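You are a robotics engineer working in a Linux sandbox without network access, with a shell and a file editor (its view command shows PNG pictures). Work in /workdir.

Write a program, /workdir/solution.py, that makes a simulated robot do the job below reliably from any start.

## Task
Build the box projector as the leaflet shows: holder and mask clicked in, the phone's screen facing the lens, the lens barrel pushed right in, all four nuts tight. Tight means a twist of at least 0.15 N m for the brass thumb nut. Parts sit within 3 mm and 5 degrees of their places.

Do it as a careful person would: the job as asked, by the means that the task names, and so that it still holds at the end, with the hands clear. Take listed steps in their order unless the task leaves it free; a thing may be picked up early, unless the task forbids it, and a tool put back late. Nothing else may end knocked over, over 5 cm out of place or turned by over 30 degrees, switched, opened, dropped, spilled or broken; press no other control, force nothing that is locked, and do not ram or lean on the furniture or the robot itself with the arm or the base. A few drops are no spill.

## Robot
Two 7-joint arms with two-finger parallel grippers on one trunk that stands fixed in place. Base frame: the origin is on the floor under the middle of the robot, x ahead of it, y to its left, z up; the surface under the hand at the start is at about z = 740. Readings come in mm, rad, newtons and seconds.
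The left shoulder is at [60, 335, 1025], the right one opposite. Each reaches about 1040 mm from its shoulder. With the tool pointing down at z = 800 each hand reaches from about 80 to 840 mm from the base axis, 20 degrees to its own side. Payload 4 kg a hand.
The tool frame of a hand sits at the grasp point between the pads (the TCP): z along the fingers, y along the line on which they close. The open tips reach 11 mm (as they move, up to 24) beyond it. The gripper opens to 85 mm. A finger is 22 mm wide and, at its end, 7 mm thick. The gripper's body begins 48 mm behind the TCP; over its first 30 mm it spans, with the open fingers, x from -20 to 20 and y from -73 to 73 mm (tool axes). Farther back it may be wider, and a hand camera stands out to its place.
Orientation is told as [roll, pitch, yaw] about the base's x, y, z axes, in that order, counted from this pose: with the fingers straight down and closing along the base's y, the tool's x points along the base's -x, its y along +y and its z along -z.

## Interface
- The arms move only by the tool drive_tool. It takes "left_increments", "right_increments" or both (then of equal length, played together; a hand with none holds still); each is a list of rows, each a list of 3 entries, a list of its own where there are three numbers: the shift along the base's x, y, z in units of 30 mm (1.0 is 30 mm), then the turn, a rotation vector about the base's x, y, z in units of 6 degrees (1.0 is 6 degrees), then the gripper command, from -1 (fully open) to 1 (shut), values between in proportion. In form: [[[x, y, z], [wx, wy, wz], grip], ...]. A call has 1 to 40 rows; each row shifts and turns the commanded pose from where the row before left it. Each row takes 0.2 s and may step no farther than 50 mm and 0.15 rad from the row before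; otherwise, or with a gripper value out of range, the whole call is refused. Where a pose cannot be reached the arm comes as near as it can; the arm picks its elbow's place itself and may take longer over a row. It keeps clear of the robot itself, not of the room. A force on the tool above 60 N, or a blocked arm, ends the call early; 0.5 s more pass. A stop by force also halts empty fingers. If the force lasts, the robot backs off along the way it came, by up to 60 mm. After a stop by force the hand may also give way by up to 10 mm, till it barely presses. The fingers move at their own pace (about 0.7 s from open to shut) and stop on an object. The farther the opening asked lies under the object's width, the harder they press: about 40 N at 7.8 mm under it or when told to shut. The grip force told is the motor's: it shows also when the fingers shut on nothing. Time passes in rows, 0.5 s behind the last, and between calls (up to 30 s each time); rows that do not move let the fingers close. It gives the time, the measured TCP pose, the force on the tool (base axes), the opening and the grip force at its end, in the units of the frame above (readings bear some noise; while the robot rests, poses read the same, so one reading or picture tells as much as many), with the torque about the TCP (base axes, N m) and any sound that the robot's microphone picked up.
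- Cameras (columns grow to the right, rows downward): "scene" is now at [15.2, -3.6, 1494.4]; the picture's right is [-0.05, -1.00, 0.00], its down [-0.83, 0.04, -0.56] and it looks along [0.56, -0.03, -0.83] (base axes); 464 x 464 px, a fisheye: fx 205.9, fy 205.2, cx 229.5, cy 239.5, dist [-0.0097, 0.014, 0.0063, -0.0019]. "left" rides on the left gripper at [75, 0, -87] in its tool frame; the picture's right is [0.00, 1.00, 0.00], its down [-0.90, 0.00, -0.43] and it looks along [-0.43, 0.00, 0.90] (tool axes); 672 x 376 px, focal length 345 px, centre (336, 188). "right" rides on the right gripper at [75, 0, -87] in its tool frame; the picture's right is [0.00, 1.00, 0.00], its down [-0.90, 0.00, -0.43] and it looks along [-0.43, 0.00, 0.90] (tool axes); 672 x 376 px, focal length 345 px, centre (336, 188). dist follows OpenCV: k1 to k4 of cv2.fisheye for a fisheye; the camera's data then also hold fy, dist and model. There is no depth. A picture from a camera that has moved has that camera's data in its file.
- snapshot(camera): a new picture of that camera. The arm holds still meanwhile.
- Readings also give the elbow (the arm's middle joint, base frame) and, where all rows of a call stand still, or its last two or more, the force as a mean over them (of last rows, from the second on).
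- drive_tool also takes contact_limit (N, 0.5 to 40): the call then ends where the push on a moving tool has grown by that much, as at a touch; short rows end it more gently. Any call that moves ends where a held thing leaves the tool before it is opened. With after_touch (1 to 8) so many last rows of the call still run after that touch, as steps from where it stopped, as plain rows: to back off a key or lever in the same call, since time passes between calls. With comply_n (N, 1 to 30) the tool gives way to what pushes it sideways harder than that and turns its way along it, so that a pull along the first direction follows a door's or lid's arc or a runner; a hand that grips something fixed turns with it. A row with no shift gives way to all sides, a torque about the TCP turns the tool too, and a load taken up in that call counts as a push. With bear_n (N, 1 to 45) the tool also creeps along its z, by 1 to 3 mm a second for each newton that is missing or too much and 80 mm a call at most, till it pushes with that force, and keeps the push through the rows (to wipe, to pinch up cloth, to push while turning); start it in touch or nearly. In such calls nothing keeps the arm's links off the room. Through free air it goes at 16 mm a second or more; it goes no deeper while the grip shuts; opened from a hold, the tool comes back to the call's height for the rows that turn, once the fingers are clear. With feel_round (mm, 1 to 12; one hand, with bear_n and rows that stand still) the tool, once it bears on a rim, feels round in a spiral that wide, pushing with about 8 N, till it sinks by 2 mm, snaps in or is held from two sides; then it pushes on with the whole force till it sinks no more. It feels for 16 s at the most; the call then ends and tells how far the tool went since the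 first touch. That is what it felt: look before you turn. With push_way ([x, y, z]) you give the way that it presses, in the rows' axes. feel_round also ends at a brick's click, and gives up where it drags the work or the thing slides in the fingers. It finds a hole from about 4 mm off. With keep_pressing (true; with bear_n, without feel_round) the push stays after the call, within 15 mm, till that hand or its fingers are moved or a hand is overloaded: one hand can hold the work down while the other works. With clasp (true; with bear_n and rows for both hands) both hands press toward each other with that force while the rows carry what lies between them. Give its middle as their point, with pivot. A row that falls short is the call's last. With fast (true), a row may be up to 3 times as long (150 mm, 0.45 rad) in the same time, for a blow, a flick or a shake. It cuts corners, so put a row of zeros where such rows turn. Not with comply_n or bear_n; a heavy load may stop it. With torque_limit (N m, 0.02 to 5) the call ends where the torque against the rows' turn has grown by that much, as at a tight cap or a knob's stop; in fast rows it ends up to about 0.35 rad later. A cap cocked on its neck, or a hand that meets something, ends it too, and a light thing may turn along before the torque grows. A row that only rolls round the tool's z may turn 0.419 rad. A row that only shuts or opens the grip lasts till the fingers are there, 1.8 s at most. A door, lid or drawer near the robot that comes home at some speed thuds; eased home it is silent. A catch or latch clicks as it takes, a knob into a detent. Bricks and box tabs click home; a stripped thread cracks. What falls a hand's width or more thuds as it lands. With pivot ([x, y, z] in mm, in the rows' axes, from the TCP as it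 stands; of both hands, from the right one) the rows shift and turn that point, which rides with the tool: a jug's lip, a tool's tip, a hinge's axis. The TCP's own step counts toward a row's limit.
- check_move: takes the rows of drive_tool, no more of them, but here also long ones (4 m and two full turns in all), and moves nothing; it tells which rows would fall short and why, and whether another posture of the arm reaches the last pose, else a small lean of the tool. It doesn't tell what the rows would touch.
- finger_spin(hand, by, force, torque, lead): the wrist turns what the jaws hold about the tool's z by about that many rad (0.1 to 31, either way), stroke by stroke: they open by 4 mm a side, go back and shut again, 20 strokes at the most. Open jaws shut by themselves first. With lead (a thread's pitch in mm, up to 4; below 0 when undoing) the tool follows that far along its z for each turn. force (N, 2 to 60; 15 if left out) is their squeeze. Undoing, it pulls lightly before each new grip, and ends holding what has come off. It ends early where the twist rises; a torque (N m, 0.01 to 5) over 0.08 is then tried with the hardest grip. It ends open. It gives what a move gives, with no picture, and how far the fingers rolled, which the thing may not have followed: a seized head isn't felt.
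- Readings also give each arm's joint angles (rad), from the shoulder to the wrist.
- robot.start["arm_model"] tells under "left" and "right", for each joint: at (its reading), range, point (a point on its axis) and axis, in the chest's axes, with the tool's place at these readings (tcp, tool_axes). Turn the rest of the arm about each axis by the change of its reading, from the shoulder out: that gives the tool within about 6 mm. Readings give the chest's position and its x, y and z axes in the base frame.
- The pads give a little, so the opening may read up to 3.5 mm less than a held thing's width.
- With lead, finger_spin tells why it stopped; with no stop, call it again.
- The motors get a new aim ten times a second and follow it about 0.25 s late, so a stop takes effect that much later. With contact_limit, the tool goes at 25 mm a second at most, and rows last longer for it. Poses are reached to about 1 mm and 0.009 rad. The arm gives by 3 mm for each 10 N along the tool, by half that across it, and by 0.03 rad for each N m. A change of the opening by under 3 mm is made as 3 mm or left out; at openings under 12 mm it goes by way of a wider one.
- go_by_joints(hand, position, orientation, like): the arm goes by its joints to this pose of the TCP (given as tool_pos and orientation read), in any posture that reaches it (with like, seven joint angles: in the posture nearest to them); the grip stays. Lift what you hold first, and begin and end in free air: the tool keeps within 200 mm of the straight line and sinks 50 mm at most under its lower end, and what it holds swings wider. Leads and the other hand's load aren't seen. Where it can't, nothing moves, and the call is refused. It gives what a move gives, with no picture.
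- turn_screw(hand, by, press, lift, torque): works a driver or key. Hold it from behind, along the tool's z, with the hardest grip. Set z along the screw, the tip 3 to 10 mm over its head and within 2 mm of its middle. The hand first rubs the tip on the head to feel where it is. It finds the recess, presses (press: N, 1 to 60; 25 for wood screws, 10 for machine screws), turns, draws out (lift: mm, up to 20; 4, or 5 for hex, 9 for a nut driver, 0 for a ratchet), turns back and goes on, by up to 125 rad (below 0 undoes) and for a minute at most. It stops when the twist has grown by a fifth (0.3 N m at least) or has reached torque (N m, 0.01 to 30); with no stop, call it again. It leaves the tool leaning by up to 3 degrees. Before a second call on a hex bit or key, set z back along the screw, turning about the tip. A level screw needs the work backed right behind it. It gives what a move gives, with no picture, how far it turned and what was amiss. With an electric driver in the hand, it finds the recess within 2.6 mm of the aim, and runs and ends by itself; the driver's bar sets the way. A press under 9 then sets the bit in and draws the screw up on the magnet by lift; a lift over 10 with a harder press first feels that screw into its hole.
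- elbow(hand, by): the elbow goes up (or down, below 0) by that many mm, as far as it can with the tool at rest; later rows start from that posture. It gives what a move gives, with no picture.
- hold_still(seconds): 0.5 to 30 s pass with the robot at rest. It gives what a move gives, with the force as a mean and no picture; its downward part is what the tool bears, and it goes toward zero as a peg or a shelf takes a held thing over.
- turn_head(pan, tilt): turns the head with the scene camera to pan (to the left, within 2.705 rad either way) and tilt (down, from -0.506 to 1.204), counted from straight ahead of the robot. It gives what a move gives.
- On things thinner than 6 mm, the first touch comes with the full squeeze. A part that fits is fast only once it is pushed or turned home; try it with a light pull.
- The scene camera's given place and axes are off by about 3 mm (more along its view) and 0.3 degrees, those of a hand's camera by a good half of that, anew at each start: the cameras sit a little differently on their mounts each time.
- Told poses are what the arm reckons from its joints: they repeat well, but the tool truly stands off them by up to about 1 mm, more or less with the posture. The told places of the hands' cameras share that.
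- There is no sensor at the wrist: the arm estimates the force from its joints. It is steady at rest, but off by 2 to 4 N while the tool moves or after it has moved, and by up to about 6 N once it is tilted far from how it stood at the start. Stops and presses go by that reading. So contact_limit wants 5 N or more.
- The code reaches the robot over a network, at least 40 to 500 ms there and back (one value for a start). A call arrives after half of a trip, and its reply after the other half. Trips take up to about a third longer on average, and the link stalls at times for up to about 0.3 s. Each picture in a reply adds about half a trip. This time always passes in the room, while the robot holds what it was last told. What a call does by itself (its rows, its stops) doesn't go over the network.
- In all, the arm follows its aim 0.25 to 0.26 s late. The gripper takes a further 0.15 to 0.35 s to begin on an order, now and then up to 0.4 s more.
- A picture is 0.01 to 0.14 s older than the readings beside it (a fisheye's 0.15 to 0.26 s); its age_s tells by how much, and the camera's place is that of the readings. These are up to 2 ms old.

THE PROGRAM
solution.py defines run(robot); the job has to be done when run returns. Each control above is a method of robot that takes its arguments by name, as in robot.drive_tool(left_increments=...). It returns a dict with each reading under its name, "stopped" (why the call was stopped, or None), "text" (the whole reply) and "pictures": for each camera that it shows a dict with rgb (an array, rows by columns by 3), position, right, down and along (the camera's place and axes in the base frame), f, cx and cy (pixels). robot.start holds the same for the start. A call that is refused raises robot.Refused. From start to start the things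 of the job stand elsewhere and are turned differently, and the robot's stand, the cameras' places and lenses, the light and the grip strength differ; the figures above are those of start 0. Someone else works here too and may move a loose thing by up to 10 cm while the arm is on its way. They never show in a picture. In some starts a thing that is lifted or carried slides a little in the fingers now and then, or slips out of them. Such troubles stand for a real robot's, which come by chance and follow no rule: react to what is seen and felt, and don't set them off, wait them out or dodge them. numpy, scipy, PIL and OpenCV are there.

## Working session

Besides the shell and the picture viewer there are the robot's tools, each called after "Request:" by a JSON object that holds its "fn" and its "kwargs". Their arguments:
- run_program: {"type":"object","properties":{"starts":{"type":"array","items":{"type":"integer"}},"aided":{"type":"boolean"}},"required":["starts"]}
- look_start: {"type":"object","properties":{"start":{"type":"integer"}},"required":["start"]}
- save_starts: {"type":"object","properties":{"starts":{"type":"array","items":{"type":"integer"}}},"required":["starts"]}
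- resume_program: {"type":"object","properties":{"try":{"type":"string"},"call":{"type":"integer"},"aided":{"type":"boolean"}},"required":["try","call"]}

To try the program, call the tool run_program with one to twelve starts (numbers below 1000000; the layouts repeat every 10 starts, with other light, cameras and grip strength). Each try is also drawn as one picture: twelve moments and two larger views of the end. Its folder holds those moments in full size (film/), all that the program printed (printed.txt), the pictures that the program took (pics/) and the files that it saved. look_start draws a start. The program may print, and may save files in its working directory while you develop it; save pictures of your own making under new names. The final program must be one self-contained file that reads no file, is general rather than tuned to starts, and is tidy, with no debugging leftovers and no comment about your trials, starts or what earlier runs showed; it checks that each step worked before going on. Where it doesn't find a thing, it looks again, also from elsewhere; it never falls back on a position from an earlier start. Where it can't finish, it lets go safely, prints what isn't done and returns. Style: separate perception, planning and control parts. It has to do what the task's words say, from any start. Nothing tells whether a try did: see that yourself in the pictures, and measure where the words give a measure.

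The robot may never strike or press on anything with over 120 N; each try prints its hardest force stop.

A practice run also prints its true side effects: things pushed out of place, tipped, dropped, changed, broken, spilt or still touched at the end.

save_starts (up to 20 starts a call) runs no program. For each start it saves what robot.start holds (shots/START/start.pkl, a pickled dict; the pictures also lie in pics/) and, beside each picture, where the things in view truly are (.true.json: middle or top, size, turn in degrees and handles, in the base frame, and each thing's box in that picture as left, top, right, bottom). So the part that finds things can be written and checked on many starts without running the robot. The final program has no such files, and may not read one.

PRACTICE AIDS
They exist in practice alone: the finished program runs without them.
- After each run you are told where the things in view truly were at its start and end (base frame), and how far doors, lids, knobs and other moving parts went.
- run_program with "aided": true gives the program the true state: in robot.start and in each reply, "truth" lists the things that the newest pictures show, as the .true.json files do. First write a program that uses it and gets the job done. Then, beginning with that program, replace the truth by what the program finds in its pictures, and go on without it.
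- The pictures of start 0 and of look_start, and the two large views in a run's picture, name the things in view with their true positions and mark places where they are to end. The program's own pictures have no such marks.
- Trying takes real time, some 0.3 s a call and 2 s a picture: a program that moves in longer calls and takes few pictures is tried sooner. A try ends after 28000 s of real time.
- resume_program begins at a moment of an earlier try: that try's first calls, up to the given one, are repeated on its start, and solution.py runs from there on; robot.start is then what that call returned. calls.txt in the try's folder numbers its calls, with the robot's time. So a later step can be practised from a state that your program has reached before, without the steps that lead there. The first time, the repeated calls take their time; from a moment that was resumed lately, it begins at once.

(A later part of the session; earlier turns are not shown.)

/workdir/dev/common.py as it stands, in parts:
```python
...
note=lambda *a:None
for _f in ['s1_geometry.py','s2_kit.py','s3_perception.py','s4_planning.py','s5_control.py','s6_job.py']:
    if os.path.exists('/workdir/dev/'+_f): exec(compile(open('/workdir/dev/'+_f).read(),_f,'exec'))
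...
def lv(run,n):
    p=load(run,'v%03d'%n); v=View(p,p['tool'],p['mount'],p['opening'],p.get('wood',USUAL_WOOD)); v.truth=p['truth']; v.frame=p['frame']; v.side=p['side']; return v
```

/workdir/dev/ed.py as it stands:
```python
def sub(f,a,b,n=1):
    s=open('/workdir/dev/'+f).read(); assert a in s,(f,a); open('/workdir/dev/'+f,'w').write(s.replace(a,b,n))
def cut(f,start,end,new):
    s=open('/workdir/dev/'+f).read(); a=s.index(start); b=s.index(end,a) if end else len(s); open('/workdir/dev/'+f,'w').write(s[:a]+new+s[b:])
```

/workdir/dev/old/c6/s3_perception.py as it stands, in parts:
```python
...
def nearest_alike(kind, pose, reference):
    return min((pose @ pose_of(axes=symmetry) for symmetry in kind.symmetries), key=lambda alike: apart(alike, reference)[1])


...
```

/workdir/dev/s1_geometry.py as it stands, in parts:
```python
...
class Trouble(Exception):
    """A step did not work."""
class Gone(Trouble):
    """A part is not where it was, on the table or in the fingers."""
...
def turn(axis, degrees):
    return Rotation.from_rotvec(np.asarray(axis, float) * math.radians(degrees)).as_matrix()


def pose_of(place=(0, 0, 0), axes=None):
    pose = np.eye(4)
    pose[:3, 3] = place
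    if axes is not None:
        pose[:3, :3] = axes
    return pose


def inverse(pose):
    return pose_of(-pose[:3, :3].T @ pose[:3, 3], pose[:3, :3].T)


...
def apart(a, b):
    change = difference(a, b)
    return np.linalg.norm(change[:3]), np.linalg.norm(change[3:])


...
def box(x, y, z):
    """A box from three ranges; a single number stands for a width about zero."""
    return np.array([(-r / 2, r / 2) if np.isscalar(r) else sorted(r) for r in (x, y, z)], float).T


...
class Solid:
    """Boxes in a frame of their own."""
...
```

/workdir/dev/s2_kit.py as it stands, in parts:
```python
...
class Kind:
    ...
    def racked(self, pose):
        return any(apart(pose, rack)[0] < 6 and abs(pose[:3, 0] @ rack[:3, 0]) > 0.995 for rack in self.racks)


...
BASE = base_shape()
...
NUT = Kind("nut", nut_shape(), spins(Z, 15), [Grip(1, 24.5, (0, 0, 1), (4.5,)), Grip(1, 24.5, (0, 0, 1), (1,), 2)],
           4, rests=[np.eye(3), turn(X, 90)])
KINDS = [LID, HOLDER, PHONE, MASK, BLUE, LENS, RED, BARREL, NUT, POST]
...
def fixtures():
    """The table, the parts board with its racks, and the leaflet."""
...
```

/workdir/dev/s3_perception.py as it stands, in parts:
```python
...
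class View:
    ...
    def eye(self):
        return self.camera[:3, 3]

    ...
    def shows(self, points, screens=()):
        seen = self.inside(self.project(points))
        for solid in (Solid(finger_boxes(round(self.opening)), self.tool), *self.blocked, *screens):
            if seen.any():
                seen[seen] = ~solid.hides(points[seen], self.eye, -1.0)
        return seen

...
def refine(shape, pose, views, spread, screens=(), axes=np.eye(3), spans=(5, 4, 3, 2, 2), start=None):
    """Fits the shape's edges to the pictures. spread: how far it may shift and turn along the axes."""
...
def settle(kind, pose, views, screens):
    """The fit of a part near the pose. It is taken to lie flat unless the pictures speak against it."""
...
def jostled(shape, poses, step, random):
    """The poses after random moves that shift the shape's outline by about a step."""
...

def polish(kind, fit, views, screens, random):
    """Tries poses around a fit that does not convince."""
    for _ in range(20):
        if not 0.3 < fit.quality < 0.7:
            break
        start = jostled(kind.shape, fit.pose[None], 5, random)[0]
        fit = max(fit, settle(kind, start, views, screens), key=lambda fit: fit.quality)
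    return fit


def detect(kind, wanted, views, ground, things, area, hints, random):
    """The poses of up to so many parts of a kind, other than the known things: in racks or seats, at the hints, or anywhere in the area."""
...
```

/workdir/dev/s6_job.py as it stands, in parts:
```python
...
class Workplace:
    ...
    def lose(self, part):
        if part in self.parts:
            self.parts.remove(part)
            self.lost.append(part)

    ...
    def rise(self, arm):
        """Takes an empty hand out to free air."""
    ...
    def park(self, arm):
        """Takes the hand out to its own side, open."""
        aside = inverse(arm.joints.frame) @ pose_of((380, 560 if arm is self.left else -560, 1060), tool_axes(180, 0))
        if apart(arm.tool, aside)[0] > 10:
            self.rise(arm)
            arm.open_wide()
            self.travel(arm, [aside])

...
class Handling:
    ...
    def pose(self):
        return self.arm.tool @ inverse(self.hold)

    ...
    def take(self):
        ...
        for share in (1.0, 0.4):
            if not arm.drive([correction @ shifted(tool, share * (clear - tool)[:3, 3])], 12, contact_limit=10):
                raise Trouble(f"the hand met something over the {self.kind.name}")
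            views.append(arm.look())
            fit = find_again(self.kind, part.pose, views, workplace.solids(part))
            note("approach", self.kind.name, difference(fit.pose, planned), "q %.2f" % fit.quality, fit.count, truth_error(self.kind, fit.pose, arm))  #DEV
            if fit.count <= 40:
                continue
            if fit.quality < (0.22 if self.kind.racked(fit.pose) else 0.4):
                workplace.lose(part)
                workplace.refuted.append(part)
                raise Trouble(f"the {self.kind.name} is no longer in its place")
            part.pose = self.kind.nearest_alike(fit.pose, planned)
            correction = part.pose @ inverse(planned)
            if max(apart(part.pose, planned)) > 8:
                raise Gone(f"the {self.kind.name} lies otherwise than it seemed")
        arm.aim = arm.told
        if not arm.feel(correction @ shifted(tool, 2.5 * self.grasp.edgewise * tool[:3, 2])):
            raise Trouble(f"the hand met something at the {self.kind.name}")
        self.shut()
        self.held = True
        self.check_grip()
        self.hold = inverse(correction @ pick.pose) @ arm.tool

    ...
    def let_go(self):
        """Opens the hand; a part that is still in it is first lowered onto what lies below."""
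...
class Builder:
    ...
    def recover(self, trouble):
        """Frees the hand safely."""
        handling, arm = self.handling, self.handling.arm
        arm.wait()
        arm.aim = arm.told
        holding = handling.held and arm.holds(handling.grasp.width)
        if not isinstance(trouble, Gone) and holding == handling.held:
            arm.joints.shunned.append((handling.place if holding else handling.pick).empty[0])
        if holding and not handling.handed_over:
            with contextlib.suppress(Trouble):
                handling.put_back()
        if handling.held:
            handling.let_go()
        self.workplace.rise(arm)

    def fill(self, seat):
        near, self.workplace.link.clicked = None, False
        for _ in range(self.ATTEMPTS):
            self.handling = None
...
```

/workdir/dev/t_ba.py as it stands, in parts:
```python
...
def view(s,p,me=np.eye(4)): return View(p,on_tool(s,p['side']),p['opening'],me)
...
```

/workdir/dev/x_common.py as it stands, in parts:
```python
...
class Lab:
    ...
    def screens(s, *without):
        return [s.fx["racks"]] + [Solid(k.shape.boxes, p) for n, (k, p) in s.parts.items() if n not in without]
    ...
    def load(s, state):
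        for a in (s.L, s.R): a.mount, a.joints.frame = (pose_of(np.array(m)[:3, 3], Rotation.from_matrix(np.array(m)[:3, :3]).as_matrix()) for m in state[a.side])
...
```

```bash
cd /workdir/dev; cat > t_s4.py <<'E'
from common import *
import common,time,sys
run='020_start204'
vs=[lv(run,n) for n in range(11,21)]
ground=[Solid(BASE.boxes,np.eye(4)),*fixtures()]
true=refine(NUT.shape,pose_of((-206,-109,-9.5),turn(X,50)),vs,(3,3,3,6,6,6),ground,spans=(4,3,2,2)).pose
def polish2(kind, fit, views, screens, random):
    radius=np.linalg.norm(kind.shape.corners,axis=1).max()
    for k in range(60):
        if not 0.3 < fit.quality < 0.7 or k>=20 and radius>45:
            break
        start = jostled(kind.shape, fit.pose[None], 5, random)[0] if k%3==0 or radius>45 else pose_of(fit.pose[:3,3],Rotation.random(random_state=random).as_matrix())
        fit = max(fit, settle(kind, start, views, screens), key=lambda fit: fit.quality)
    return fit,k
d=pickle.load(open('/workdir/runs/020_start204/c018.pkl','rb'))
bad=[p for n,p,s in d['parts'] if not s][0]
f0=settle(NUT,bad,vs,ground); print(f0.pose,f0.quality)
for seed in range(12):
    t=time.time(); f,k=polish2(NUT,f0,vs,ground,np.random.default_rng(seed))
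    print(k,f.pose[:3,3],f.pose[:3,2],'%.2f'%f.quality,'%.1fs'%(time.time()-t))
# basin
rng=np.random.default_rng(0); res=[]
for k in range(150):
    R=Rotation.random(random_state=rng).as_matrix()
    f=settle(NUT,pose_of(f0.pose[:3,3],R),vs,ground)
    res.append((np.degrees(np.arccos(R[:,2]@true[:3,2])),f.quality,np.degrees(np.arccos(np.clip(f.pose[:3,2]@true[:3,2],-1,1)))))
for r in sorted(res)[:25]: print(np.round(r,2))
print(sorted([(round(r[1],2),round(r[2])) for r in res])[::-1][:30])
E
OMP_NUM_THREADS=1 python t_s4.py; for s in 200 201 202 203 204 205 206 207 208 209 217 218; do ./lg 020 $s | grep "approach"; done | awk '{n=$6; for(i=1;i<=NF;i++) if($i=="q") print n, $(i+1)}' | sort -k1,1 -k2,2n | awk '{a[$1]=a[$1]" "$2; c[$1]++} END{for(k in a) print k, c[k], substr(a[k],1,90)}'
```

```text
[[   0.76   -0.65   -0.02 -205.78]
 [  -0.55   -0.62   -0.56 -108.84]
 [   0.35    0.44   -0.83   -6.21]
 [   0.      0.      0.      1.  ]] 0.4624568880072848
8 [-205.97 -108.26   -9.39] [-0.   -0.76  0.64] 0.70 1.9s
51 [-205.8  -108.29   -9.63] [-0.02 -0.76  0.65] 0.71 10.2s
59 [-205.73 -108.31   -9.62] [-0.03 -0.76  0.65] 0.70 7.9s
58 [-205.75 -108.28   -9.59] [-0.03 -0.76  0.64] 0.71 8.7s
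40 [-205.73 -108.29   -9.62] [-0.03 -0.76  0.65] 0.70 3.8s
28 [-205.69 -108.3    -9.65] [-0.03 -0.76  0.65] 0.70 5.5s
16 [-205.8  -108.29   -9.63] [-0.02 -0.76  0.65] 0.70 3.9s
10 [-205.78 -108.29   -9.61] [-0.03 -0.76  0.65] 0.70 1.9s
46 [-205.8  -108.29   -9.62] [-0.02 -0.76  0.65] 0.70 12.7s
46 [-205.93 -108.29   -9.43] [-0.   -0.76  0.65] 0.71 8.0s
59 [-205.87 -111.02   -7.34] [-0.01  0.77 -0.64] 0.53 9.6s
16 [-205.81 -108.29   -9.61] [-0.02 -0.76  0.64] 0.70 3.9s
[8.13 0.7  0.16]
[15.38  0.71  1.68]
[18.55  0.59  3.6 ]
[19.14  0.6   5.8 ]
[19.53  0.61  6.98]
[22.89  0.69  0.95]
[23.58  0.67  1.75]
[24.37  0.61  5.65]
[25.79  0.65  2.07]
[27.62  0.48 17.06]
[27.99  0.47 35.55]
[28.    0.48 37.43]
[29.46  0.48 37.6 ]
[31.24  0.5  40.65]
[33.1   0.47 21.69]
[33.42  0.38 41.49]
[34.22  0.42 39.57]
[37.21  0.42 46.25]
[42.09  0.42 47.66]
[42.15  0.41 55.45]
[46.02  0.43 47.83]
[47.56  0.47 47.71]
[49.27  0.48 50.9 ]
[50.87  0.37 49.2 ]
[51.45  0.45 55.1 ]
[(np.float64(0.71), 2), (np.float64(0.7), 0), (np.float64(0.69), 1), (np.float64(0.67), 2), (np.float64(0.65), 2), (np.float64(0.61), 7), (np.float64(0.61), 6), (np.float64(0.6), 6), (np.float64(0.59), 4), (np.float64(0.54), 175), (np.float64(0.53), 179), (np.float64(0.5), 95), (np.float64(0.5), 90), (np.float64(0.5), 41), (np.float64(0.49), 174), (np.float64(0.49), 83), (np.float64(0.49), 59), (np.float64(0.48), 94), (np.float64(0.48), 93), (np.float64(0.48), 86), (np.float64(0.48), 75), (np.float64(0.48), 56), (np.float64(0.48), 56), (np.float64(0.48), 51), (np.float64(0.48), 38), (np.float64(0.48), 37), (np.float64(0.48), 17), (np.float64(0.47), 162), (np.float64(0.47), 124), (np.float64(0.47), 99)]
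mask 24  0.44 0.55 0.61 0.63 0.64 0.71 0.74 0.74 0.74 0.75 0.77 0.78 0.79 0.79 0.79 0.80 0.83 0.83
plain 24  0.32 0.36 0.42 0.47 0.49 0.49 0.49 0.49 0.50 0.51 0.51 0.51 0.53 0.54 0.54 0.55 0.55 0.55
nut 108  0.46 0.47 0.48 0.49 0.50 0.57 0.57 0.60 0.62 0.62 0.79 0.80 0.80 0.80 0.80 0.81 0.82 0.82
lid 24  0.71 0.78 0.78 0.79 0.79 0.79 0.80 0.80 0.80 0.81 0.81 0.81 0.81 0.82 0.82 0.82 0.83 0.83
phone 24  0.62 0.65 0.65 0.66 0.69 0.72 0.73 0.73 0.73 0.75 0.76 0.76 0.77 0.78 0.78 0.79 0.83 0.84
lens 48  0.58 0.58 0.60 0.60 0.60 0.60 0.60 0.61 0.61 0.62 0.62 0.62 0.62 0.63 0.63 0.63 0.63 0.64
holder 28  0.79 0.80 0.82 0.83 0.84 0.85 0.85 0.86 0.87 0.88 0.90 0.90 0.90 0.91 0.92 0.93 0.93 0.93
post 113  0.63 0.66 0.68 0.69 0.70 0.70 0.70 0.70 0.71 0.73 0.73 0.74 0.75 0.75 0.75 0.76 0.76 0.76
blue 48  0.49 0.49 0.51 0.51 0.53 0.53 0.53 0.53 0.54 0.54 0.55 0.55 0.55 0.56 0.56 0.57 0.57 0.57
```

```bash
cd /workdir/dev; ./lg 020 205 | grep -v '] \. ' | grep -E "CARRY|TROUBLE|RETRY|detected|approach nut|END" | cut -c1-170
```

```text
[67 182 320 28] detected lid [-321.85 101.35 -0.1] [0. -0. 1.] q 0.77 2011
[67 182 478 55] detected holder [-148. 170.74 4.19] [-0.09 0.01 1.] q 0.72 1866
[67 182 659 86] detected nut [-179.87 -35.07 -5.1] [-0. 0. 1.] q 0.85 1070
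[67 182 659 86] detected nut [-168.01 97.69 -5.45] [-0. 0. 1.] q 0.80 679
[67 182 659 86] detected nut [-167.73 41.79 -5.01] [0. 0. 1.] q 0.80 1148
[67 182 788 111] detected nut [-218.41 -108.66 -9.91] [0.34 0.58 0.74] q 0.67 671
[67 182 834 123] detected post [-266.74 -8.29 28.09] [0.01 0. 1.] q 0.78 957
[67 182 834 124] detected post [-355.87 -60.7 27.97] [0. 0. 1.] q 0.75 856
[67 182 859 131] detected post [-418.53 -137.69 19.12] [-0. -0. 1.] q 0.83 483
[67 182 859 131] detected post [-322. -147.82 19.38] [0. 0. 1.] q 0.82 578
[67 182 867 133] CARRY holder left [-148. 170.74 4.29] -> [-62. 0. 7.3] cost 15.9 26 
[96 282 964 136] CARRY phone left [104.98 154.82 16.99] -> [-62. 0. 35.5] cost 7.0 8 
[131 369 1052 140] CARRY mask left [364.97 -67.82 29.15] -> [12. 0. 32.] cost 1.6 5 
[163 448 1126 143] CARRY post left [-266.74 -8.29 28.09] -> [98. 70. 37.] cost 0.9 20 
[202 543 1233 147] CARRY post left [-355.87 -60.7 28.01] -> [-98. 70. 37.] cost 0.7 20 
[242 638 1328 151] CARRY post left [-418.53 -137.69 19.12] -> [98. -70. 37.] cost 0.6 20 
[282 721 1410 154] CARRY post left [-322. -147.82 19.38] -> [-98. -70. 37.] cost 0.6 20 
[322 808 1530 160] CARRY blue panel right [334.96 131.75 26.01] -> [0. 70. 38.] cost 7.8 4 
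[361 884 1648 164] CARRY blue panel right [335.04 175.7 26.03] -> [0. -70. 38.] cost 11.3 4 
[400 960 1770 168] CARRY lens panel right [365.07 14.95 26.16] -> [98. 0. 38.] cost 1.1 14 
[438 1038 1905 173] CARRY plain red panel right [365.04 85.9 26.01] -> [-98. 0. 38.] cost 6.5 4 
[477 1127 2051 178] CARRY lens barrel right [224.96 -49.05 20.79] -> [95. 0. 38.] cost 5.1 57 
[516 1211 2190 183] CARRY lid left [-321.85 101.35 0.55] -> [0. 0. 89.] cost 1.0 18 
[553 1284 2300 190] CARRY nut left [-179.87 -35.07 -4.99] -> [98. 70. 88.] cost 3.9 24.5 
[560 1305 2315 190] approach nut [0.38 0.63 -1.46 -0.02 0.11 0.02] q 0.93 81 
[563 1311 2319 190] approach nut [0.14 0.5 -1.83 -0.15 0.24 0.02] q 0.88 162 
[605 1558 2867 196] CARRY nut left [-167.73 41.79 -4.98] -> [-98. 70. 88.] cost 3.1 24.5 
[611 1576 2882 197] approach nut [-0.88 -0.93 -1.08 -0.07 0.24 -0.13] q 0.90 81 
[614 1581 2887 197] approach nut [-1.06 -0.99 -1.33 -0.19 0.5 -0.27] q 0.90 162 
[657 1845 3421 203] CARRY nut left [-168.01 97.69 -4.98] -> [98. -70. 88.] cost 3.4 24.5 
[664 1867 3443 204] approach nut [-0.58 -0.24 -0.7 -0.34 0.24 -0.31] q 0.91 81 
[667 1873 3450 204] approach nut [-0.81 -0.44 -1.53 -0.67 0.28 -0.23] q 0.93 162 
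[721 2241 4330 214] CARRY nut left [-218.41 -108.66 -9.8] -> [0. -157.3 -14.] cost 11.0 24.5 
[728 2271 4356 214] approach nut [0.15 -1.79 -0.33 0.21 0.03 6.02] q 0.62 85 
[731 2276 4361 214] approach nut [0.16 -1.81 -0.57 0.56 0.02 4.41] q 0.62 176 
[740 2304 4395 216] CARRY nut left [0.82 -157.71 -14.] -> [-98. -70. 88.] cost 3.5 24.5 
[746 2317 4412 216] approach nut [0.38 0.78 0.92 -0.25 0.64 -0.04] q 0.80 81 
[749 2322 4419 216] approach nut [0.41 0.84 0.99 -0.42 1.04 -0.06] q 0.80 162 
[796 2609 5135 222] END real 5135.223007917404
```

```bash
cd /workdir/dev; ./lg 020 205 | awk -F'[][]' '{split($2,a," "); if (a[2]>1860 && a[2]<2245) print}' | grep -v anchor | grep -v "\. look" | cut -c1-230
```

```text
[661 1863 3437 204] . go_by l dq 0.03 [705.2, 323.4, 895.3] F [0.7, -0.9, 0.0] T [0.14, -0.05, -0.02] o 47.5 q [-0.28 1.1 -0.97 0.82 0.82 1.51 0.6] 
[662 1865 3440 204] . drive l {'contact_limit': 10} [705.5, 324.0, 848.9] F [-0.2, -1.5, -0.1] T [0.18, -0.17, -0.05] o 47.5 q [-0.3 1.15 -0.94 0.9 0.84 1.41 0.58] 
[664 1867 3443 204] approach nut [-0.58 -0.24 -0.7 -0.34 0.24 -0.31] q 0.91 81 
[665 1871 3447 204] . drive l {'contact_limit': 10} [705.5, 323.6, 805.9] F [-1.1, -0.6, -1.1] T [0.19, -0.38, 0.1] o 47.5 q [-0.3 1.2 -0.95 0.94 0.89 1.35 0.55] 
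[667 1873 3450 204] approach nut [-0.81 -0.44 -1.53 -0.67 0.28 -0.23] q 0.93 162 
[668 1876 3452 204] . drive l {'contact_limit': 8.0} [705.7, 324.6, 778.1] F [0.0, -0.7, -0.9] T [0.15, -0.16, -0.07] o 47.5 q [-0.3 1.24 -0.93 0.94 0.89 1.32 0.55] 
[669 1878 3455 204] . drive l [705.8, 324.7, 777.7] F [0.6, -0.5, -1.1] T [0.16, -0.06, -0.03] o 24.8 q [-0.3 1.24 -0.93 0.94 0.89 1.32 0.55] 
[670 1880 3460 204] . drive l {'contact_limit': 20} [706.8, 325.1, 802.0] F [-1.5, -0.3, -1.7] T [0.09, -0.37, -0.04] o 24.8 q [-0.3 1.21 -0.93 0.92 0.87 1.36 0.57] 
[671 1882 3463 204] . drive l [707.8, 324.6, 903.9] F [1.0, -0.7, -1.8] T [0.17, 0.05, 0.03] o 24.8 q [-0.27 1.11 -0.98 0.77 0.83 1.56 0.63] 
[672 1885 3468 204] . go_by l dq 0.06 [634.2, 175.5, 945.8] F [0.8, 1.9, -2.0] T [-0.25, -0.02, -0.07] o 24.8 q [-0.12 1.03 -1.13 0.95 0.86 1.62 1.21] 
[673 1887 3472 204] . go_by l dq 0.05 [536.8, 58.2, 904.7] F [0.8, -0.5, -0.6] T [0.09, -0.04, -0.08] o 24.8 q [-0.03 1.08 -1.35 1.31 1.03 1.5 1.68] 
[673 1887 3472 204] watch [4.05 -202.75 190.61] -105.0
[674 1894 3481 204] . go_by r dq 0.03 [300.4, 4.5, 1001.1] F [2.0, 0.3, -0.7] T [0.03, 0.03, -0.12] o 85.1 q [0.73 0.49 -0.97 1.85 1.01 1.47 0.82] 
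[675 1896 3486 204] . go_by r dq 0.06 [404.4, 151.8, 950.9] F [1.0, 0.1, -0.5] T [-0.03, -0.05, -0.12] o 85.1 q [0.82 0.91 -0.94 1.32 1.31 1.6 1.01] 
[679 1901 3495 205] sight nut slid [-0. -0.33 0.8 -0.46 -0.35 0.] off [-0.36 -1.38 33.36 -0.34 -0.33 0.14] q 0.81 111 
[680 1904 3501 205] . drive l {'contact_limit': 10} [538.4, 57.4, 882.4] F [-1.2, -0.8, 0.7] T [0.13, -0.31, 0.07] o 24.8 q [-0.03 1.1 -1.32 1.34 1.06 1.46 1.67] 
[683 1906 3507 206] sight nut slid [-0.09 0.13 -0.2 0.19 -0.3 -0.] off [0.05 0.6 11.14 0.13 -0.09 -0.15] q 0.85 112 
[684 1909 3509 206] . drive l [538.3, 57.3, 879.1] F [-1.1, -1.2, -2.0] T [0.08, -0.28, -0.03] o 24.8 q [-0.03 1.1 -1.31 1.34 1.06 1.46 1.66] 
[685 1912 3515 206] . drive l {'contact_limit': 6} [538.5, 57.2, 876.3] F [-1.0, 0.4, -0.7] T [0.02, -0.33, 0.01] o 24.8 q [-0.03 1.1 -1.31 1.34 1.06 1.45 1.66] ['stopped in row 6 (left hand): the force on the tool changed ']
[685 1912 3515 206] slide to -1.5999999999999996 at [0.04 0.74 4.94 0.24 -0.06 -0.15] F [-1.0, 0.4, -0.7]
[688 1913 3526 206] sight nut slid [-0.02 -0. -0.08 -0.32 -0.34 0.] off [-0.13 0.68 4.95 -0.29 -0.11 -0.14] q 0.83 112 
[689 1979 3677 207] . finge l {'by': 31, 'force': 15, 'torque': 0.25, 'lead': 1.0} [538.1, 57.0, 875.4] F [0.0, -0.7, 0.8] T [0.2, -0.15, 0.04] o 38.0 q [0. 0.99 -1.11 1.36 0.89 1.31 2.8] ['fingers rolled: 13.614', 'strokes: 5']
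[692 1981 3682 207] spun False [-0.09 0.4 2.82 -0.03 0.19 -0.14] q 0.85 tool [98.02 -69.64 115.96] 
[693 1984 3684 207] . drive l [538.1, 56.8, 873.0] F [1.4, -1.1, -0.9] T [0.2, 0.01, -0.09] o 38.0 q [0.01 1. -1.11 1.35 0.89 1.31 2.81] 
[694 2052 3844 207] . finge l {'by': 31, 'force': 15, 'torque': 0.25, 'lead': 1.0} [537.6, 57.2, 871.1] F [-0.6, 0.3, -1.8] T [0.1, -0.24, -0.07] o 37.6 q [-0.01 1.04 -1.17 1.35 0.95 1.36 2.65] ['fingers rolled: 12.566', 'strokes:
[697 2054 3850 208] spun False [-0.28 0.37 0.83 0.03 0.38 0.] q 0.81 tool [97.42 -69.98 111.52] 
[698 2057 3852 208] . drive l [537.6, 57.1, 871.1] F [-0.7, 0.2, -1.7] T [0.1, -0.26, -0.07] o 37.6 q [-0.01 1.04 -1.17 1.35 0.95 1.36 2.65] 
[699 2117 4013 208] . finge l {'by': 31, 'force': 15, 'torque': 0.25, 'lead': 1.0} [538.5, 57.6, 869.4] F [-0.5, -1.9, 1.2] T [0.25, -0.11, -0.05] o 37.0 q [0.14 0.84 -0.72 1.37 0.58 1.13 1.49] ['fingers rolled: 8.988', 'strokes: 
[702 2119 4018 208] spun False [-0.31 0.57 -0.44 0.06 -0.5 0.] q 0.81 tool [97.54 -69.32 109.69] 
[703 2122 4020 208] . drive l [537.5, 57.9, 870.5] F [-0.5, -0.9, -1.2] T [0.22, -0.22, -0.11] o 37.0 q [0.14 0.84 -0.72 1.37 0.58 1.13 1.48] 
[704 2134 4055 208] . finge l {'by': 31, 'force': 15, 'torque': 0.25, 'lead': 1.0} [537.3, 57.4, 870.5] F [0.4, 1.3, -1.1] T [-0.15, -0.1, -0.09] o 37.6 q [0.14 0.85 -0.74 1.36 0.6 1.15 1.6] ['fingers rolled: 0.035', 'strokes: 2',
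[707 2136 4059 208] spun True [-0.31 0.83 -0.63 0.5 -0.49 0.] q 0.79 tool [98.26 -70.21 111.] 
[708 2139 4061 208] . drive l [537.3, 57.4, 870.4] F [0.3, 1.3, -1.2] T [-0.15, -0.11, -0.09] o 37.6 q [0.14 0.85 -0.74 1.36 0.6 1.15 1.6] 
[709 2216 4280 209] . finge l {'by': 31, 'force': 15, 'torque': 0.25, 'lead': 1.0} [537.6, 57.8, 871.7] F [0.8, -1.3, -0.8] T [0.31, -0.03, -0.15] o 37.6 q [0.14 0.84 -0.73 1.37 0.58 1.14 2.1] ['fingers rolled: 5.515', 'strokes: 1
[712 2217 4285 209] spun False [-0.19 0.72 -0.65 -0.01 -0.47 0.] q 0.78 tool [97.75 -69.77 112.3] 
[713 2220 4287 209] . drive l [537.9, 57.5, 870.5] F [0.3, -2.5, -1.4] T [0.52, -0.2, -0.01] o 37.6 q [0.14 0.85 -0.73 1.36 0.58 1.15 2.11] 
[714 2233 4315 209] . finge l {'by': 31, 'force': 15, 'torque': 0.25, 'lead': 1.0} [537.9, 57.5, 870.5] F [-0.5, 0.3, -2.0] T [-0.03, -0.13, -0.02] o 37.0 q [0.13 0.85 -0.75 1.36 0.6 1.15 2.19] ['fingers rolled: 0.035', 'strokes: 
[717 2235 4319 209] spun True [-0.14 0.67 -0.62 -0.02 -0.06 0.] q 0.81 tool [97.88 -69.56 111.09] 
[718 2239 4322 209] . drive l [537.6, 57.4, 941.4] F [-1.0, -1.6, -1.8] T [0.25, -0.27, 0.0] o 37.0 q [0.13 0.78 -0.79 1.26 0.54 1.31 2.24] 
[721 2241 4327 210] HOME nut [-0.19 0.5 -0.43 0.11 -0.21 0.] q 0.89 164 
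[721 2241 4327 210] . choose c017
[721 2241 4330 214] CARRY nut left [-218.41 -108.66 -9.8] -> [0. -157.3 -14.] cost 11.0 24.5 
```

```bash
cd /workdir/dev; ./lg 020 205 | grep "finge" | sed 's/.*o [0-9.]* q//' | cut -c1-330; ls /workdir/runs/020_start205 | grep -v "^c0\|^v[0-9]"; tail -5 /workdir/runs/020_start205/printed.txt | cut -c1-400
```

```text
 [0.26 1.1 -0.55 0.69 0.49 1.44 2.81] ['fingers rolled: 15.708', 'strokes: 6']
 [0.26 1.09 -0.53 0.7 0.47 1.42 2.81] ['fingers rolled: 15.708', 'strokes: 6']
 [0.36 1.07 -0.17 0.67 0.15 1.42 0.89] ['fingers rolled: 2.513', 'strokes: 4', 'stopped: the twist at the wrist rose to the torque asked for']
 [0.34 1.07 -0.26 0.68 0.24 1.41 1.38] ['fingers rolled: 0.384', 'strokes: 2', 'stopped: the twist at the wrist rose to the torque asked for']
 [-0.14 1. -0.7 0.98 0.59 1.34 2.88] ['fingers rolled: 15.882', 'strokes: 6']
 [-0.15 0.99 -0.68 1.02 0.57 1.3 2.88] ['fingers rolled: 15.708', 'strokes: 6']
 [-0.04 0.93 -0.37 1.01 0.31 1.25 1.59] ['fingers rolled: 2.356', 'strokes: 3', 'stopped: the twist at the wrist rose to the torque asked for']
 [-0.04 0.92 -0.38 1.03 0.31 1.24 1.63] ['fingers rolled: 3.124', 'strokes: 5', 'stopped: the twist at the wrist rose to the torque asked for']
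 [0. 0.99 -1.11 1.36 0.89 1.31 2.8] ['fingers rolled: 13.614', 'strokes: 5']
 [-0.01 1.04 -1.17 1.35 0.95 1.36 2.65] ['fingers rolled: 12.566', 'strokes: 5']
 [0.14 0.84 -0.72 1.37 0.58 1.13 1.49] ['fingers rolled: 8.988', 'strokes: 5']
 [0.14 0.85 -0.74 1.36 0.6 1.15 1.6] ['fingers rolled: 0.035', 'strokes: 2', 'stopped: the twist at the wrist rose to the torque asked for']
 [0.14 0.84 -0.73 1.37 0.58 1.14 2.1] ['fingers rolled: 5.515', 'strokes: 10']
 [0.13 0.85 -0.75 1.36 0.6 1.15 2.19] ['fingers rolled: 0.035', 'strokes: 2', 'stopped: the twist at the wrist rose to the torque asked for']
 [-0.46 0.87 -1.09 1.6 0.79 1.17 3.06] ['fingers rolled: 17.977', 'strokes: 6']
 [-0.4 0.82 -0.98 1.62 0.74 1.1 2.92] ['fingers rolled: 15.533', 'strokes: 6']
 [0.08 0.6 -0.11 1.64 0.08 0.91 0.16] ['fingers rolled: 2.67', 'strokes: 6', 'stopped: the twist at the wrist rose to the torque asked for']
 [-0.01 0.61 -0.26 1.63 0.19 0.92 0.62] ['fingers rolled: 0.384', 'strokes: 2', 'stopped: the twist at the wrist rose to the torque asked for']
calls.txt
film
film.png
log.txt
pics
printed.txt
solution.py
The projector is built.
```

```bash
cd /workdir/dev; for s in 200 201 202 203 204 206 207 208 209 217 218; do echo -n "$s: "; ./lg 020 $s | grep -E "spun|HOME nut" | awk '{if($5=="HOME") printf "| "; else printf "%s ", substr($6,1,1)}'; echo; done
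```

```text
200: F F T T | F F T T | F F T T | F F T T | 
201: F F T T | F F T T | F F F T T | F F T T | 
202: F F T T | F F T T | F F F T T | F F T T | 
203: F F T T | F F T T | F F T T | F F T T | 
204: F F T T | F F T T | F F T T | 
206: F F T T | F F T T | F F T T | F F T T | 
207: F F T T | F F T T | F F T T | F F T T | 
208: F F T T | F F T T | F F F T T | F F T T | 
209: F F T T | F F T T | F F T T | F F T T | 
217: F F T T | F F T T | F F T T | F F T T | 
218: F F T T | F F T T | F F F T T | F F T T | 
```

```bash
cd /workdir/dev; cat > e19.py <<'E'
from ed import *
cut('s3_perception.py','def polish(','    for _ in range(20):','''def polish(kind, fit, views, screens, random):
    """Tries poses around a fit that does not convince. A small part, whose outline tells little, is tried in all attitudes."""
    if 0.3 < fit.quality < 0.68 and np.ptp(kind.shape.corners, axis=0).max() < 30:
        attitudes = (Rotation.create_group("I") * Rotation.random(random_state=random)).as_matrix()
        fits = [settle(kind, pose_of(fit.pose[:3, 3], axes), views, screens) for axes in attitudes]
        fit = max(fit, *fits, key=lambda fit: fit.quality)
''')
sub('s6_job.py','''            if fit.quality < (0.22 if self.kind.racked(fit.pose) else 0.4):
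                workplace.lose(part)
                workplace.refuted.append(part)
                raise Trouble(f"the {self.kind.name} is no longer in its place")
            part.pose = self.kind.nearest_alike(fit.pose, planned)
            correction = part.pose @ inverse(planned)
            if max(apart(part.pose, planned)) > 8:
                raise Gone(''','''            if fit.quality < (0.22 if self.kind.racked(fit.pose) else 0.4):
                workplace.lose(part)
                workplace.refuted.append(part)
                raise Trouble(f"the {self.kind.name} is no longer in its place")
            part.pose = self.kind.nearest_alike(fit.pose, planned)
            correction = part.pose @ inverse(planned)
            if max(apart(part.pose, planned)) > 8:
                if fit.quality < 0.62:
                    workplace.lose(part)
                raise Gone(''')
sub('s6_job.py','''            handling.let_go()
        self.workplace.rise(arm)
''','''            handling.let_go()
        self.workplace.rise(arm)
        if not isinstance(trouble, Gone):
            with contextlib.suppress(Trouble):
                self.workplace.park(arm)
''')
E
python e19.py; cat > t_s5.py <<'E'
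from common import *
import common,time,sys
run='020_start204'
vs=[lv(run,n) for n in range(1,21)]
d=pickle.load(open('/workdir/runs/020_start204/c001.pkl','rb'))
K={k.name:k for k in KINDS}
things=[Solid(K[n].shape.boxes,p) for n,p,s in d['parts'] if n not in('nut','post')]
ground=[Solid(BASE.boxes,np.eye(4)),*fixtures()]
common.note=print
for seed in range(3):
    t=time.time()
    ps=detect(NUT,4,vs,ground,things,box((-595,595),(-365,215),0),[],np.random.default_rng(seed))
    print([(p[:3,3].round(1).tolist(),p[:3,2].round(2).tolist()) for p in ps],time.time()-t)
E
OMP_NUM_THREADS=1 python t_s5.py | grep -v "climbed\|fits"
```

```text
Still running in the background as job /tmp/bash_jobs.1000/4c47cbc85971 (pid 12185).
```

```bash
ps aux --sort=-%cpu | head -5 | cut -c1-160; free -m; cat /tmp/bash_jobs.1000/4c47cbc85971/stdout
```

```text
USER       PID %CPU %MEM    VSZ   RSS TTY      STAT START   TIME COMMAND
agent    12248  100  0.1   7112  4220 ?        R    15:24   0:00 ps aux --sort=-%cpu
root     11526  0.6  0.0      0     0 ?        I    15:07   0:06 [kdamond.0]
               total        used        free      shared  buff/cache   available
Mem:            3984         664        3178          13         383        3319
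Swap:              0           0           0
```

```bash
kill -- -$(cat /tmp/bash_jobs.1000/4c47cbc85971/pid); cd /workdir/dev; sed -i 's/for seed in range(3)/for seed in range(1)/; s/common.note=print/common.note=lambda *a:print("%.0f"%time.process_time(),*a,flush=True)/' t_s5.py; OMP_NUM_THREADS=1 timeout 400 python t_s5.py | cut -c1-330
```

```text
25   climbed [([-168.0, 43.0, -4.0], np.float64(24.41)), ([-214.0, -35.0, -4.0], np.float64(20.99)), ([-206.0, -109.0, -11.0], np.float64(12.06)), ([-168.0, 136.0, -4.0], np.float64(10.77))]
40   fits [([-168.0, 42.0, -5.0], np.float64(0.61)), ([-168.0, 42.0, -5.0], np.float64(0.61)), ([-213.0, -35.0, -5.0], np.float64(0.57)), ([-213.0, -35.0, -5.0], np.float64(0.57)), ([-168.0, 42.0, -3.0], np.float64(0.44)), ([-168.0, 42.0, -3.0], np.float64(0.44)), ([-213.0, -35.0, -3.0], np.float64(0.4)), ([-213.0, -35.0, -3.0],
149   climbed [([-168.0, 43.0, -4.0], np.float64(24.51)), ([-214.0, -36.0, -4.0], np.float64(20.94)), ([-206.0, -109.0, -11.0], np.float64(11.72)), ([-168.0, 135.0, -4.0], np.float64(10.78))]
159   fits [([-168.0, 42.0, -5.0], np.float64(0.62)), ([-168.0, 42.0, -5.0], np.float64(0.61)), ([-168.0, 42.0, -5.0], np.float64(0.61)), ([-168.0, 42.0, -5.0], np.float64(0.61)), ([-168.0, 42.0, -5.0], np.float64(0.6)), ([-213.0, -35.0, -5.0], np.float64(0.58)), ([-213.0, -35.0, -5.0], np.float64(0.58)), ([-213.0, -35.0, -5.0],
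236 detected nut [-167.81   41.97   -5.14] [0. 0. 1.] q 0.62 1213
236 detected nut [-212.91  -35.44   -4.91] [-0. -0.  1.] q 0.59 1066
253   climbed [([-205.0, -108.0, -8.0], np.float64(11.44)), ([-168.0, 134.0, -5.0], np.float64(10.83)), ([-166.0, 40.0, 1.0], np.float64(7.05)), ([-210.0, -35.0, 2.0], np.float64(6.28)), ([-209.0, -36.0, 4.0], np.float64(5.46))]
260   fits [([-168.0, 134.0, -5.0], np.float64(0.68)), ([-168.0, 134.0, -5.0], np.float64(0.68)), ([-168.0, 42.0, -5.0], np.float64(0.62)), ([-168.0, 42.0, -5.0], np.float64(0.62)), ([-168.0, 42.0, -5.0], np.float64(0.61)), ([-168.0, 42.0, -5.0], np.float64(0.61)), ([-168.0, 42.0, -5.0], np.float64(0.61)), ([-168.0, 42.0, -5.0],
347 detected nut [-168.01  133.8    -5.23] [0. 0. 1.] q 0.69 548
347 detected nut [-206.11 -108.23   -9.36] [ 0.08 -0.75  0.66] q 0.55 756
[([-167.8, 42.0, -5.0], [-0.0, -0.0, 1.0]), ([-212.9, -35.4, -4.9], [0.0, 0.0, 1.0]), ([-168.0, 133.8, -5.0], [-0.0, -0.0, 1.0]), ([-206.1, -108.2, -9.2], [0.04, -0.75, 0.66])] 349.56591176986694
```

```bash
cd /workdir/dev; cat > e20.py <<'E'
from ed import *
cut('s3_perception.py','def polish(','    for _ in range(20):','''def best_attitude(kind, place, views, screens, random):
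    """The fit of a small part, whose outline tells little, from trying it in all attitudes in the nearest views."""
    near = sorted((view for view in views if view.shows(place[None], screens)[0]), key=lambda view: np.linalg.norm(view.eye - place))
    attitudes = (Rotation.create_group("I") * Rotation.random(random_state=random)).as_matrix()
    fits = [settle(kind, pose_of(place, axes), near[:6] or views, screens[:1]) for axes in attitudes]
    return settle(kind, max(fits, key=lambda fit: fit.quality).pose, views, screens)


def polish(kind, fit, views, screens, random):
    """Tries poses around a fit that does not convince."""
    if 0.3 < fit.quality < 0.68 and np.ptp(kind.shape.corners, axis=0).max() < 30:
        fit = max(fit, best_attitude(kind, fit.pose[:3, 3], views, screens, random), key=lambda fit: fit.quality)
''')
E
python e20.py; cat > t_s4.py <<'E'
from common import *
import common,time,sys
run='020_start204'
vs=[lv(run,n) for n in range(11,21)]
d=pickle.load(open('/workdir/runs/020_start204/c001.pkl','rb'))
K={k.name:k for k in KINDS}
things=[Solid(K[n].shape.boxes,p) for n,p,s in d['parts'] if n not in('nut','post')]
ground=[Solid(BASE.boxes,np.eye(4)),*fixtures()]+things
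d=pickle.load(open('/workdir/runs/020_start204/c018.pkl','rb'))
bad=[p for n,p,s in d['parts'] if not s][0]
f0=settle(NUT,bad,vs,ground); print(f0.quality,[v.shows(f0.pose[None,:3,3],ground)[0] for v in vs])
for seed in range(8):
    t=time.time(); f=polish(NUT,f0,vs,ground,np.random.default_rng(seed))
    print(f.pose[:3,3],f.pose[:3,2],'%.2f'%f.quality,'%.1fs'%(time.time()-t))
import cProfile,pstats
cProfile.run('polish(NUT,f0,vs,ground,np.random.default_rng(0))','/tmp/p'); pstats.Stats('/tmp/p').sort_stats('cumtime').print_stats(14)
E
OMP_NUM_THREADS=1 python t_s4.py | cut -c1-150; grep -n "class Solid" -A62 s1_geometry.py
```

```text
0.4624568880072848 [np.False_, np.False_, np.False_, np.False_, np.False_, np.True_, np.False_, np.True_, np.True_, np.True_]
[-205.73 -108.28   -9.65] [-0.03 -0.76  0.64] 0.70 11.2s
[-205.76 -108.28   -9.6 ] [-0.03 -0.76  0.64] 0.70 6.0s
[-205.8  -108.29   -9.59] [-0.03 -0.76  0.65] 0.69 11.9s
[-205.74 -108.29   -9.66] [-0.03 -0.76  0.64] 0.70 7.1s
[-205.78 -108.28   -9.63] [-0.03 -0.76  0.64] 0.70 9.7s
[-205.78 -108.29   -9.62] [-0.03 -0.76  0.65] 0.70 10.7s
[-205.83 -108.29   -9.57] [-0.02 -0.76  0.65] 0.70 9.0s
[-205.76 -108.31   -9.61] [-0.03 -0.76  0.65] 0.70 9.0s
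Thu Dec 24 15:32:34 2026    /tmp/p

         1497261 function calls in 11.407 seconds

   Ordered by: cumulative time
   List reduced from 210 to 14 due to restriction <14>

   ncalls  tottime  percall  cumtime  percall filename:lineno(function)
        1    0.000    0.000   11.409   11.409 {built-in method builtins.exec}
        1    0.000    0.000   11.409   11.409 <string>:1(<module>)
        1    0.001    0.001   11.409   11.409 s3_perception.py:533(polish)
       78    0.005    0.000   11.377    0.146 s3_perception.py:312(settle)
       84    0.051    0.001   10.274    0.122 s3_perception.py:178(refine)
     1776    0.084    0.000    8.009    0.005 s3_perception.py:146(match_edges)
        1    0.001    0.001    7.411    7.411 s3_perception.py:525(best_attitude)
     1776    0.214    0.000    5.932    0.003 s3_perception.py:102(visible_edges)
     2230    0.306    0.000    3.083    0.001 s3_perception.py:82(shows)
    12255    0.153    0.000    2.194    0.000 s1_geometry.py:230(hides)
    12255    1.492    0.000    2.041    0.000 s1_geometry.py:220(entries)
     1450    0.553    0.000    1.965    0.001 s3_perception.py:114(find_edges)
     1776    0.387    0.000    1.948    0.001 s2_kit.py:18(edges_from)
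      336    0.207    0.001    1.818    0.005 s3_perception.py:155(solve)


187:class Solid:
188-    """Boxes in a frame of their own."""
189-
190-    def __init__(self, boxes, pose):
191-        self.boxes = np.array(boxes)
192-        self.pose = pose
193-        self.back = inverse(pose)
194-        self.centres = self.boxes.mean(1)
195-        self.halves = (self.boxes[:, 1] - self.boxes[:, 0]) / 2
196-        low, high = self.boxes[:, 0].min(0), self.boxes[:, 1].max(0)
197-        self.middle, self.extent = (low + high) / 2, (high - low) / 2
198-
199-    def corners(self, pose=np.eye(4)):
200-        return apply(pose @ self.pose, corners_of(self.boxes))
201-
202-    def gap(self, other, ways, enough=25.0):
203-        """The least gap to the other solid while this one is carried through the poses; below 0 in overlap."""
204-        local = other.back @ ways @ self.pose
205-        axes, places = local[:, :3, :3], local[:, :3, 3]
206-        rough = np.abs(axes @ self.middle + places - other.middle) - np.abs(axes) @ self.extent - other.extent
207-        near = rough.max(1) < enough
208-        if not near.any():
209-            return enough
210-        axes, places = axes[near], places[near]
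211-        rows = axes.transpose(0, 2, 1)
212-        offsets = (self.centres @ rows + places[:, None])[:, :, None] - other.centres
213-        gaps = (np.abs(offsets) - (self.halves @ np.abs(rows))[:, :, None] - other.halves).max(3)
214-        k, m, n = np.nonzero(gaps < enough)
215-        if len(k) == 0:
216-            return enough
217-        finer = parting(offsets[k, m, n], axes[k], self.halves[m], other.halves[n])
218-        return min(enough, np.maximum(gaps[k, m, n], finer).min())
219-
220-    def entries(self, eye, rays, slack=0.0):
221-        """How many times its own length each ray runs from the eye until it meets the solid; infinite if it misses."""
222-        eye = apply(self.back, eye)
223-        rays = self.back[:3, :3] @ rays.T
224-        rays[np.abs(rays) < 1e-6] = 1e-6
225-        a = (self.boxes[:, 0] + slack - eye).T[:, :, None] / rays[:, None]
226-        b = (self.boxes[:, 1] - slack - eye).T[:, :, None] / rays[:, None]
227-        enter, leave = np.minimum(a, b).max(0), np.maximum(a, b).min(0)
228-        return np.where((enter < leave) & (leave > 0), enter, np.inf).min(0)
229-
230-    def hides(self, points, eye, slack=0.3):
231-        """Which of the points cannot be seen from the eye."""
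232-        return self.entries(eye, points - eye, slack) < 1
233-
234-
235-# The gripper, in the tool frame.
236-
237-CAMERA_AT = np.array([75.0, 0.0, -87.0])
238-CAMERA_ALONG = np.array([-0.43, 0.0, 0.903])
239-FULL_OPENING = 85.0
240-
241-
242-def tip_reach(opening):
243-    """How far the tips stand beyond the TCP; they swing forward as they shut."""
244-    return math.sqrt(57.5 ** 2 - (opening / 2 - 5.7) ** 2) - 33.0
245-
246-
247-@functools.cache
248-def finger_boxes(opening):
249-    tip, half = tip_reach(opening), opening / 2
```

```bash
cd /workdir/dev; sed -i 's/near\[:6\] or views, screens\[:1\])/near[:6] or views, screens)/' s3_perception.py; cat build.py; cat mockall; sed -n 1,31p devlog.py | cut -c1-220; sed -n 49,100p devlog.py | cut -c1-220
```

```text
import sys,re
final='final' in sys.argv
job=[a for a in sys.argv[1:] if a.endswith('.py')] or ['s6_job.py']
src=open('/workdir/dev/s1_geometry.py').read()
if not final: src+=open('/workdir/dev/devlog.py').read()
for f in ['s2_kit.py','s3_perception.py','s4_planning.py','s5_control.py']+job: src+=open('/workdir/dev/'+f).read()
if final: src=''.join(l for l in src.splitlines(True) if '#DEV' not in l)
compile(src,'solution.py','exec')
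open('/workdir/solution.py','w').write(src)
print(len(src.splitlines()),'lines')
#!/bin/bash
one(){ i=$1; mkdir -p /tmp/m$i; sed "s#/tmp/mock#/tmp/m$i#g" /workdir/dev/mock.py > /tmp/mock$i.py; echo "$i: $(python /tmp/mock$i.py $i 2>&1 | tail -5 | tr '\n' ' ') watches $(grep -c watch /tmp/m$i/log.txt) carries $(grep -c CARRY /tmp/m$i/log.txt) $(grep 'TROUBLE\|GAVE' /tmp/m$i/log.txt | head -3)"; }
export -f one; echo ${@:-0 1 2 3 4 5 6 7 8 9} | tr ' ' '\n' | xargs -P2 -I{} bash -c 'one {}'


import pickle, time
np.set_printoptions(precision=2, suppress=True, linewidth=220)
LOG = open("log.txt", "w")
def dev_start(robot):
    DEV["aided"] = bool(robot.start.get("truth"))
    rng = DEV["rng"] = np.random.default_rng(int(robot.start["pictures"]["left"]["rgb"].sum()))
    DEV["drops"] = {int(k): str(rng.choice(["lift", "mid", "hover"], p=(.4, .4, .2))) for k in rng.choice(17, N_DROPS, replace=False, p=np.array([2,3,3,1,1,1,1,2,2,3,3,3,2,1,1,1,1]) / 31)} if DEV["aided"] else {}
    note("DROPS", DEV["drops"])
N_DROPS = 3
LADDER = False
def dev_drop(builder, when):
    step = 17 - len(builder.left_to_do)
    want = DEV["drops"].get(step)
    if want is None or (want == "hover") != (when == "hover"): return
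    del DEV["drops"][step]
    h = builder.handling; arm = h.arm
    if want == "mid":
        goal = h.place.laden[2]
        shift = (goal - arm.tool)[:3, 3] * DEV["rng"].uniform(.15, .85); shift[2] = max(shift[2], 0) + 10
        arm.drive([shifted(arm.tool, shift)])
    if want == "lift":
        arm.drive([shifted(arm.tool, -DEV["rng"].uniform(0, 50) * Z)], contact_limit=8)
    note("DROP", h.kind.name, want, h.pose[:3, 3])
    arm.jaws(min(h.grasp.width + 14, 85)); arm.jaws(0); h.part.pose = h.pose
    h.check_grip()
def dev_ladder(h):
    if not DEV["aided"]: return False
    h.arm.jaws(h.place.opening)
    return True
        note("  .", name[:5], side[0], opts or "", reply[side + "_tool_pos"], "F", reply[side + "_contact_force"], "T", reply[side + "_ft_torque"], "o", reply[side + "_opening"], "q", np.array(reply[side + "_joint angles
def log_view(arm, view):
    view.name = "v%03d" % DEV["n"]; DEV["n"] += 1
    pickle.dump(dict(rgb=view.rgb, f=view.focal, cx=view.centre[0] + .5, cy=view.centre[1] + .5, tool=view.tool, mount=view.mount, opening=view.opening,
                     wood=view.wood, side=arm.side, frame=arm.joints.frame, truth=DEV["truth"]), open(view.name + ".pkl", "wb"))
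    note("  . look", arm.side[0], view.name)
def truth_of(word, near=None, frame=None):
    ts = [t for t in DEV["truth"] or [] if word in t["name"]]
    if not ts: return None
    f = (lambda c: np.array(c)) if frame is None else (lambda c: apply(inverse(frame), c))
    if near is not None: ts.sort(key=lambda t: np.linalg.norm(f(t["centre"]) - near))
    return f(ts[0]["centre"]), ts[0]["yaw"], ts[0]["tilt"]
WORDS = {"holder": "holder", "phone": "phone", "mask": "mask", "post": "post", "blue panel": "blue", "plain red panel": "plain", "lens panel": "lens panel", "lens barrel": "barrel", "lid": "lid", "nut": "nut"}
def truth_error(kind, pose, arm):
    ts = [t for t in DEV["truth"] or [] if WORDS[kind.name] in t["name"] and (kind.name != "phone" or "holder" not in t["name"])]
    if not ts: return ""
    base = [t for t in DEV["truth"] if t["name"] == "projector base"]
    if base: DEV["base"] = pose_of((*base[0]["centre"][:2], 761), turn(Z, -90))
    cs = [apply(inverse(DEV.get("base", arm.joints.frame)), t["centre"]) - pose[:3, 3] for t in ts]
    k = int(np.argmin(np.linalg.norm(cs, axis=1)))
    return "TRUE-fit %s yaw %s tilt %s" % (cs[k].round(1), ts[k]["yaw"], ts[k]["tilt"])
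```

```bash
cd /workdir/dev; python build.py; OMP_NUM_THREADS=1 timeout 560 ./mockall 4 5 | cut -c1-300
```

```text
2399 lines
5: The projector is built. dry run ok 725 calls 1306 s  watches 17 carries 17 
4: The projector is built. dry run ok 769 calls 1379 s  watches 17 carries 19 
```

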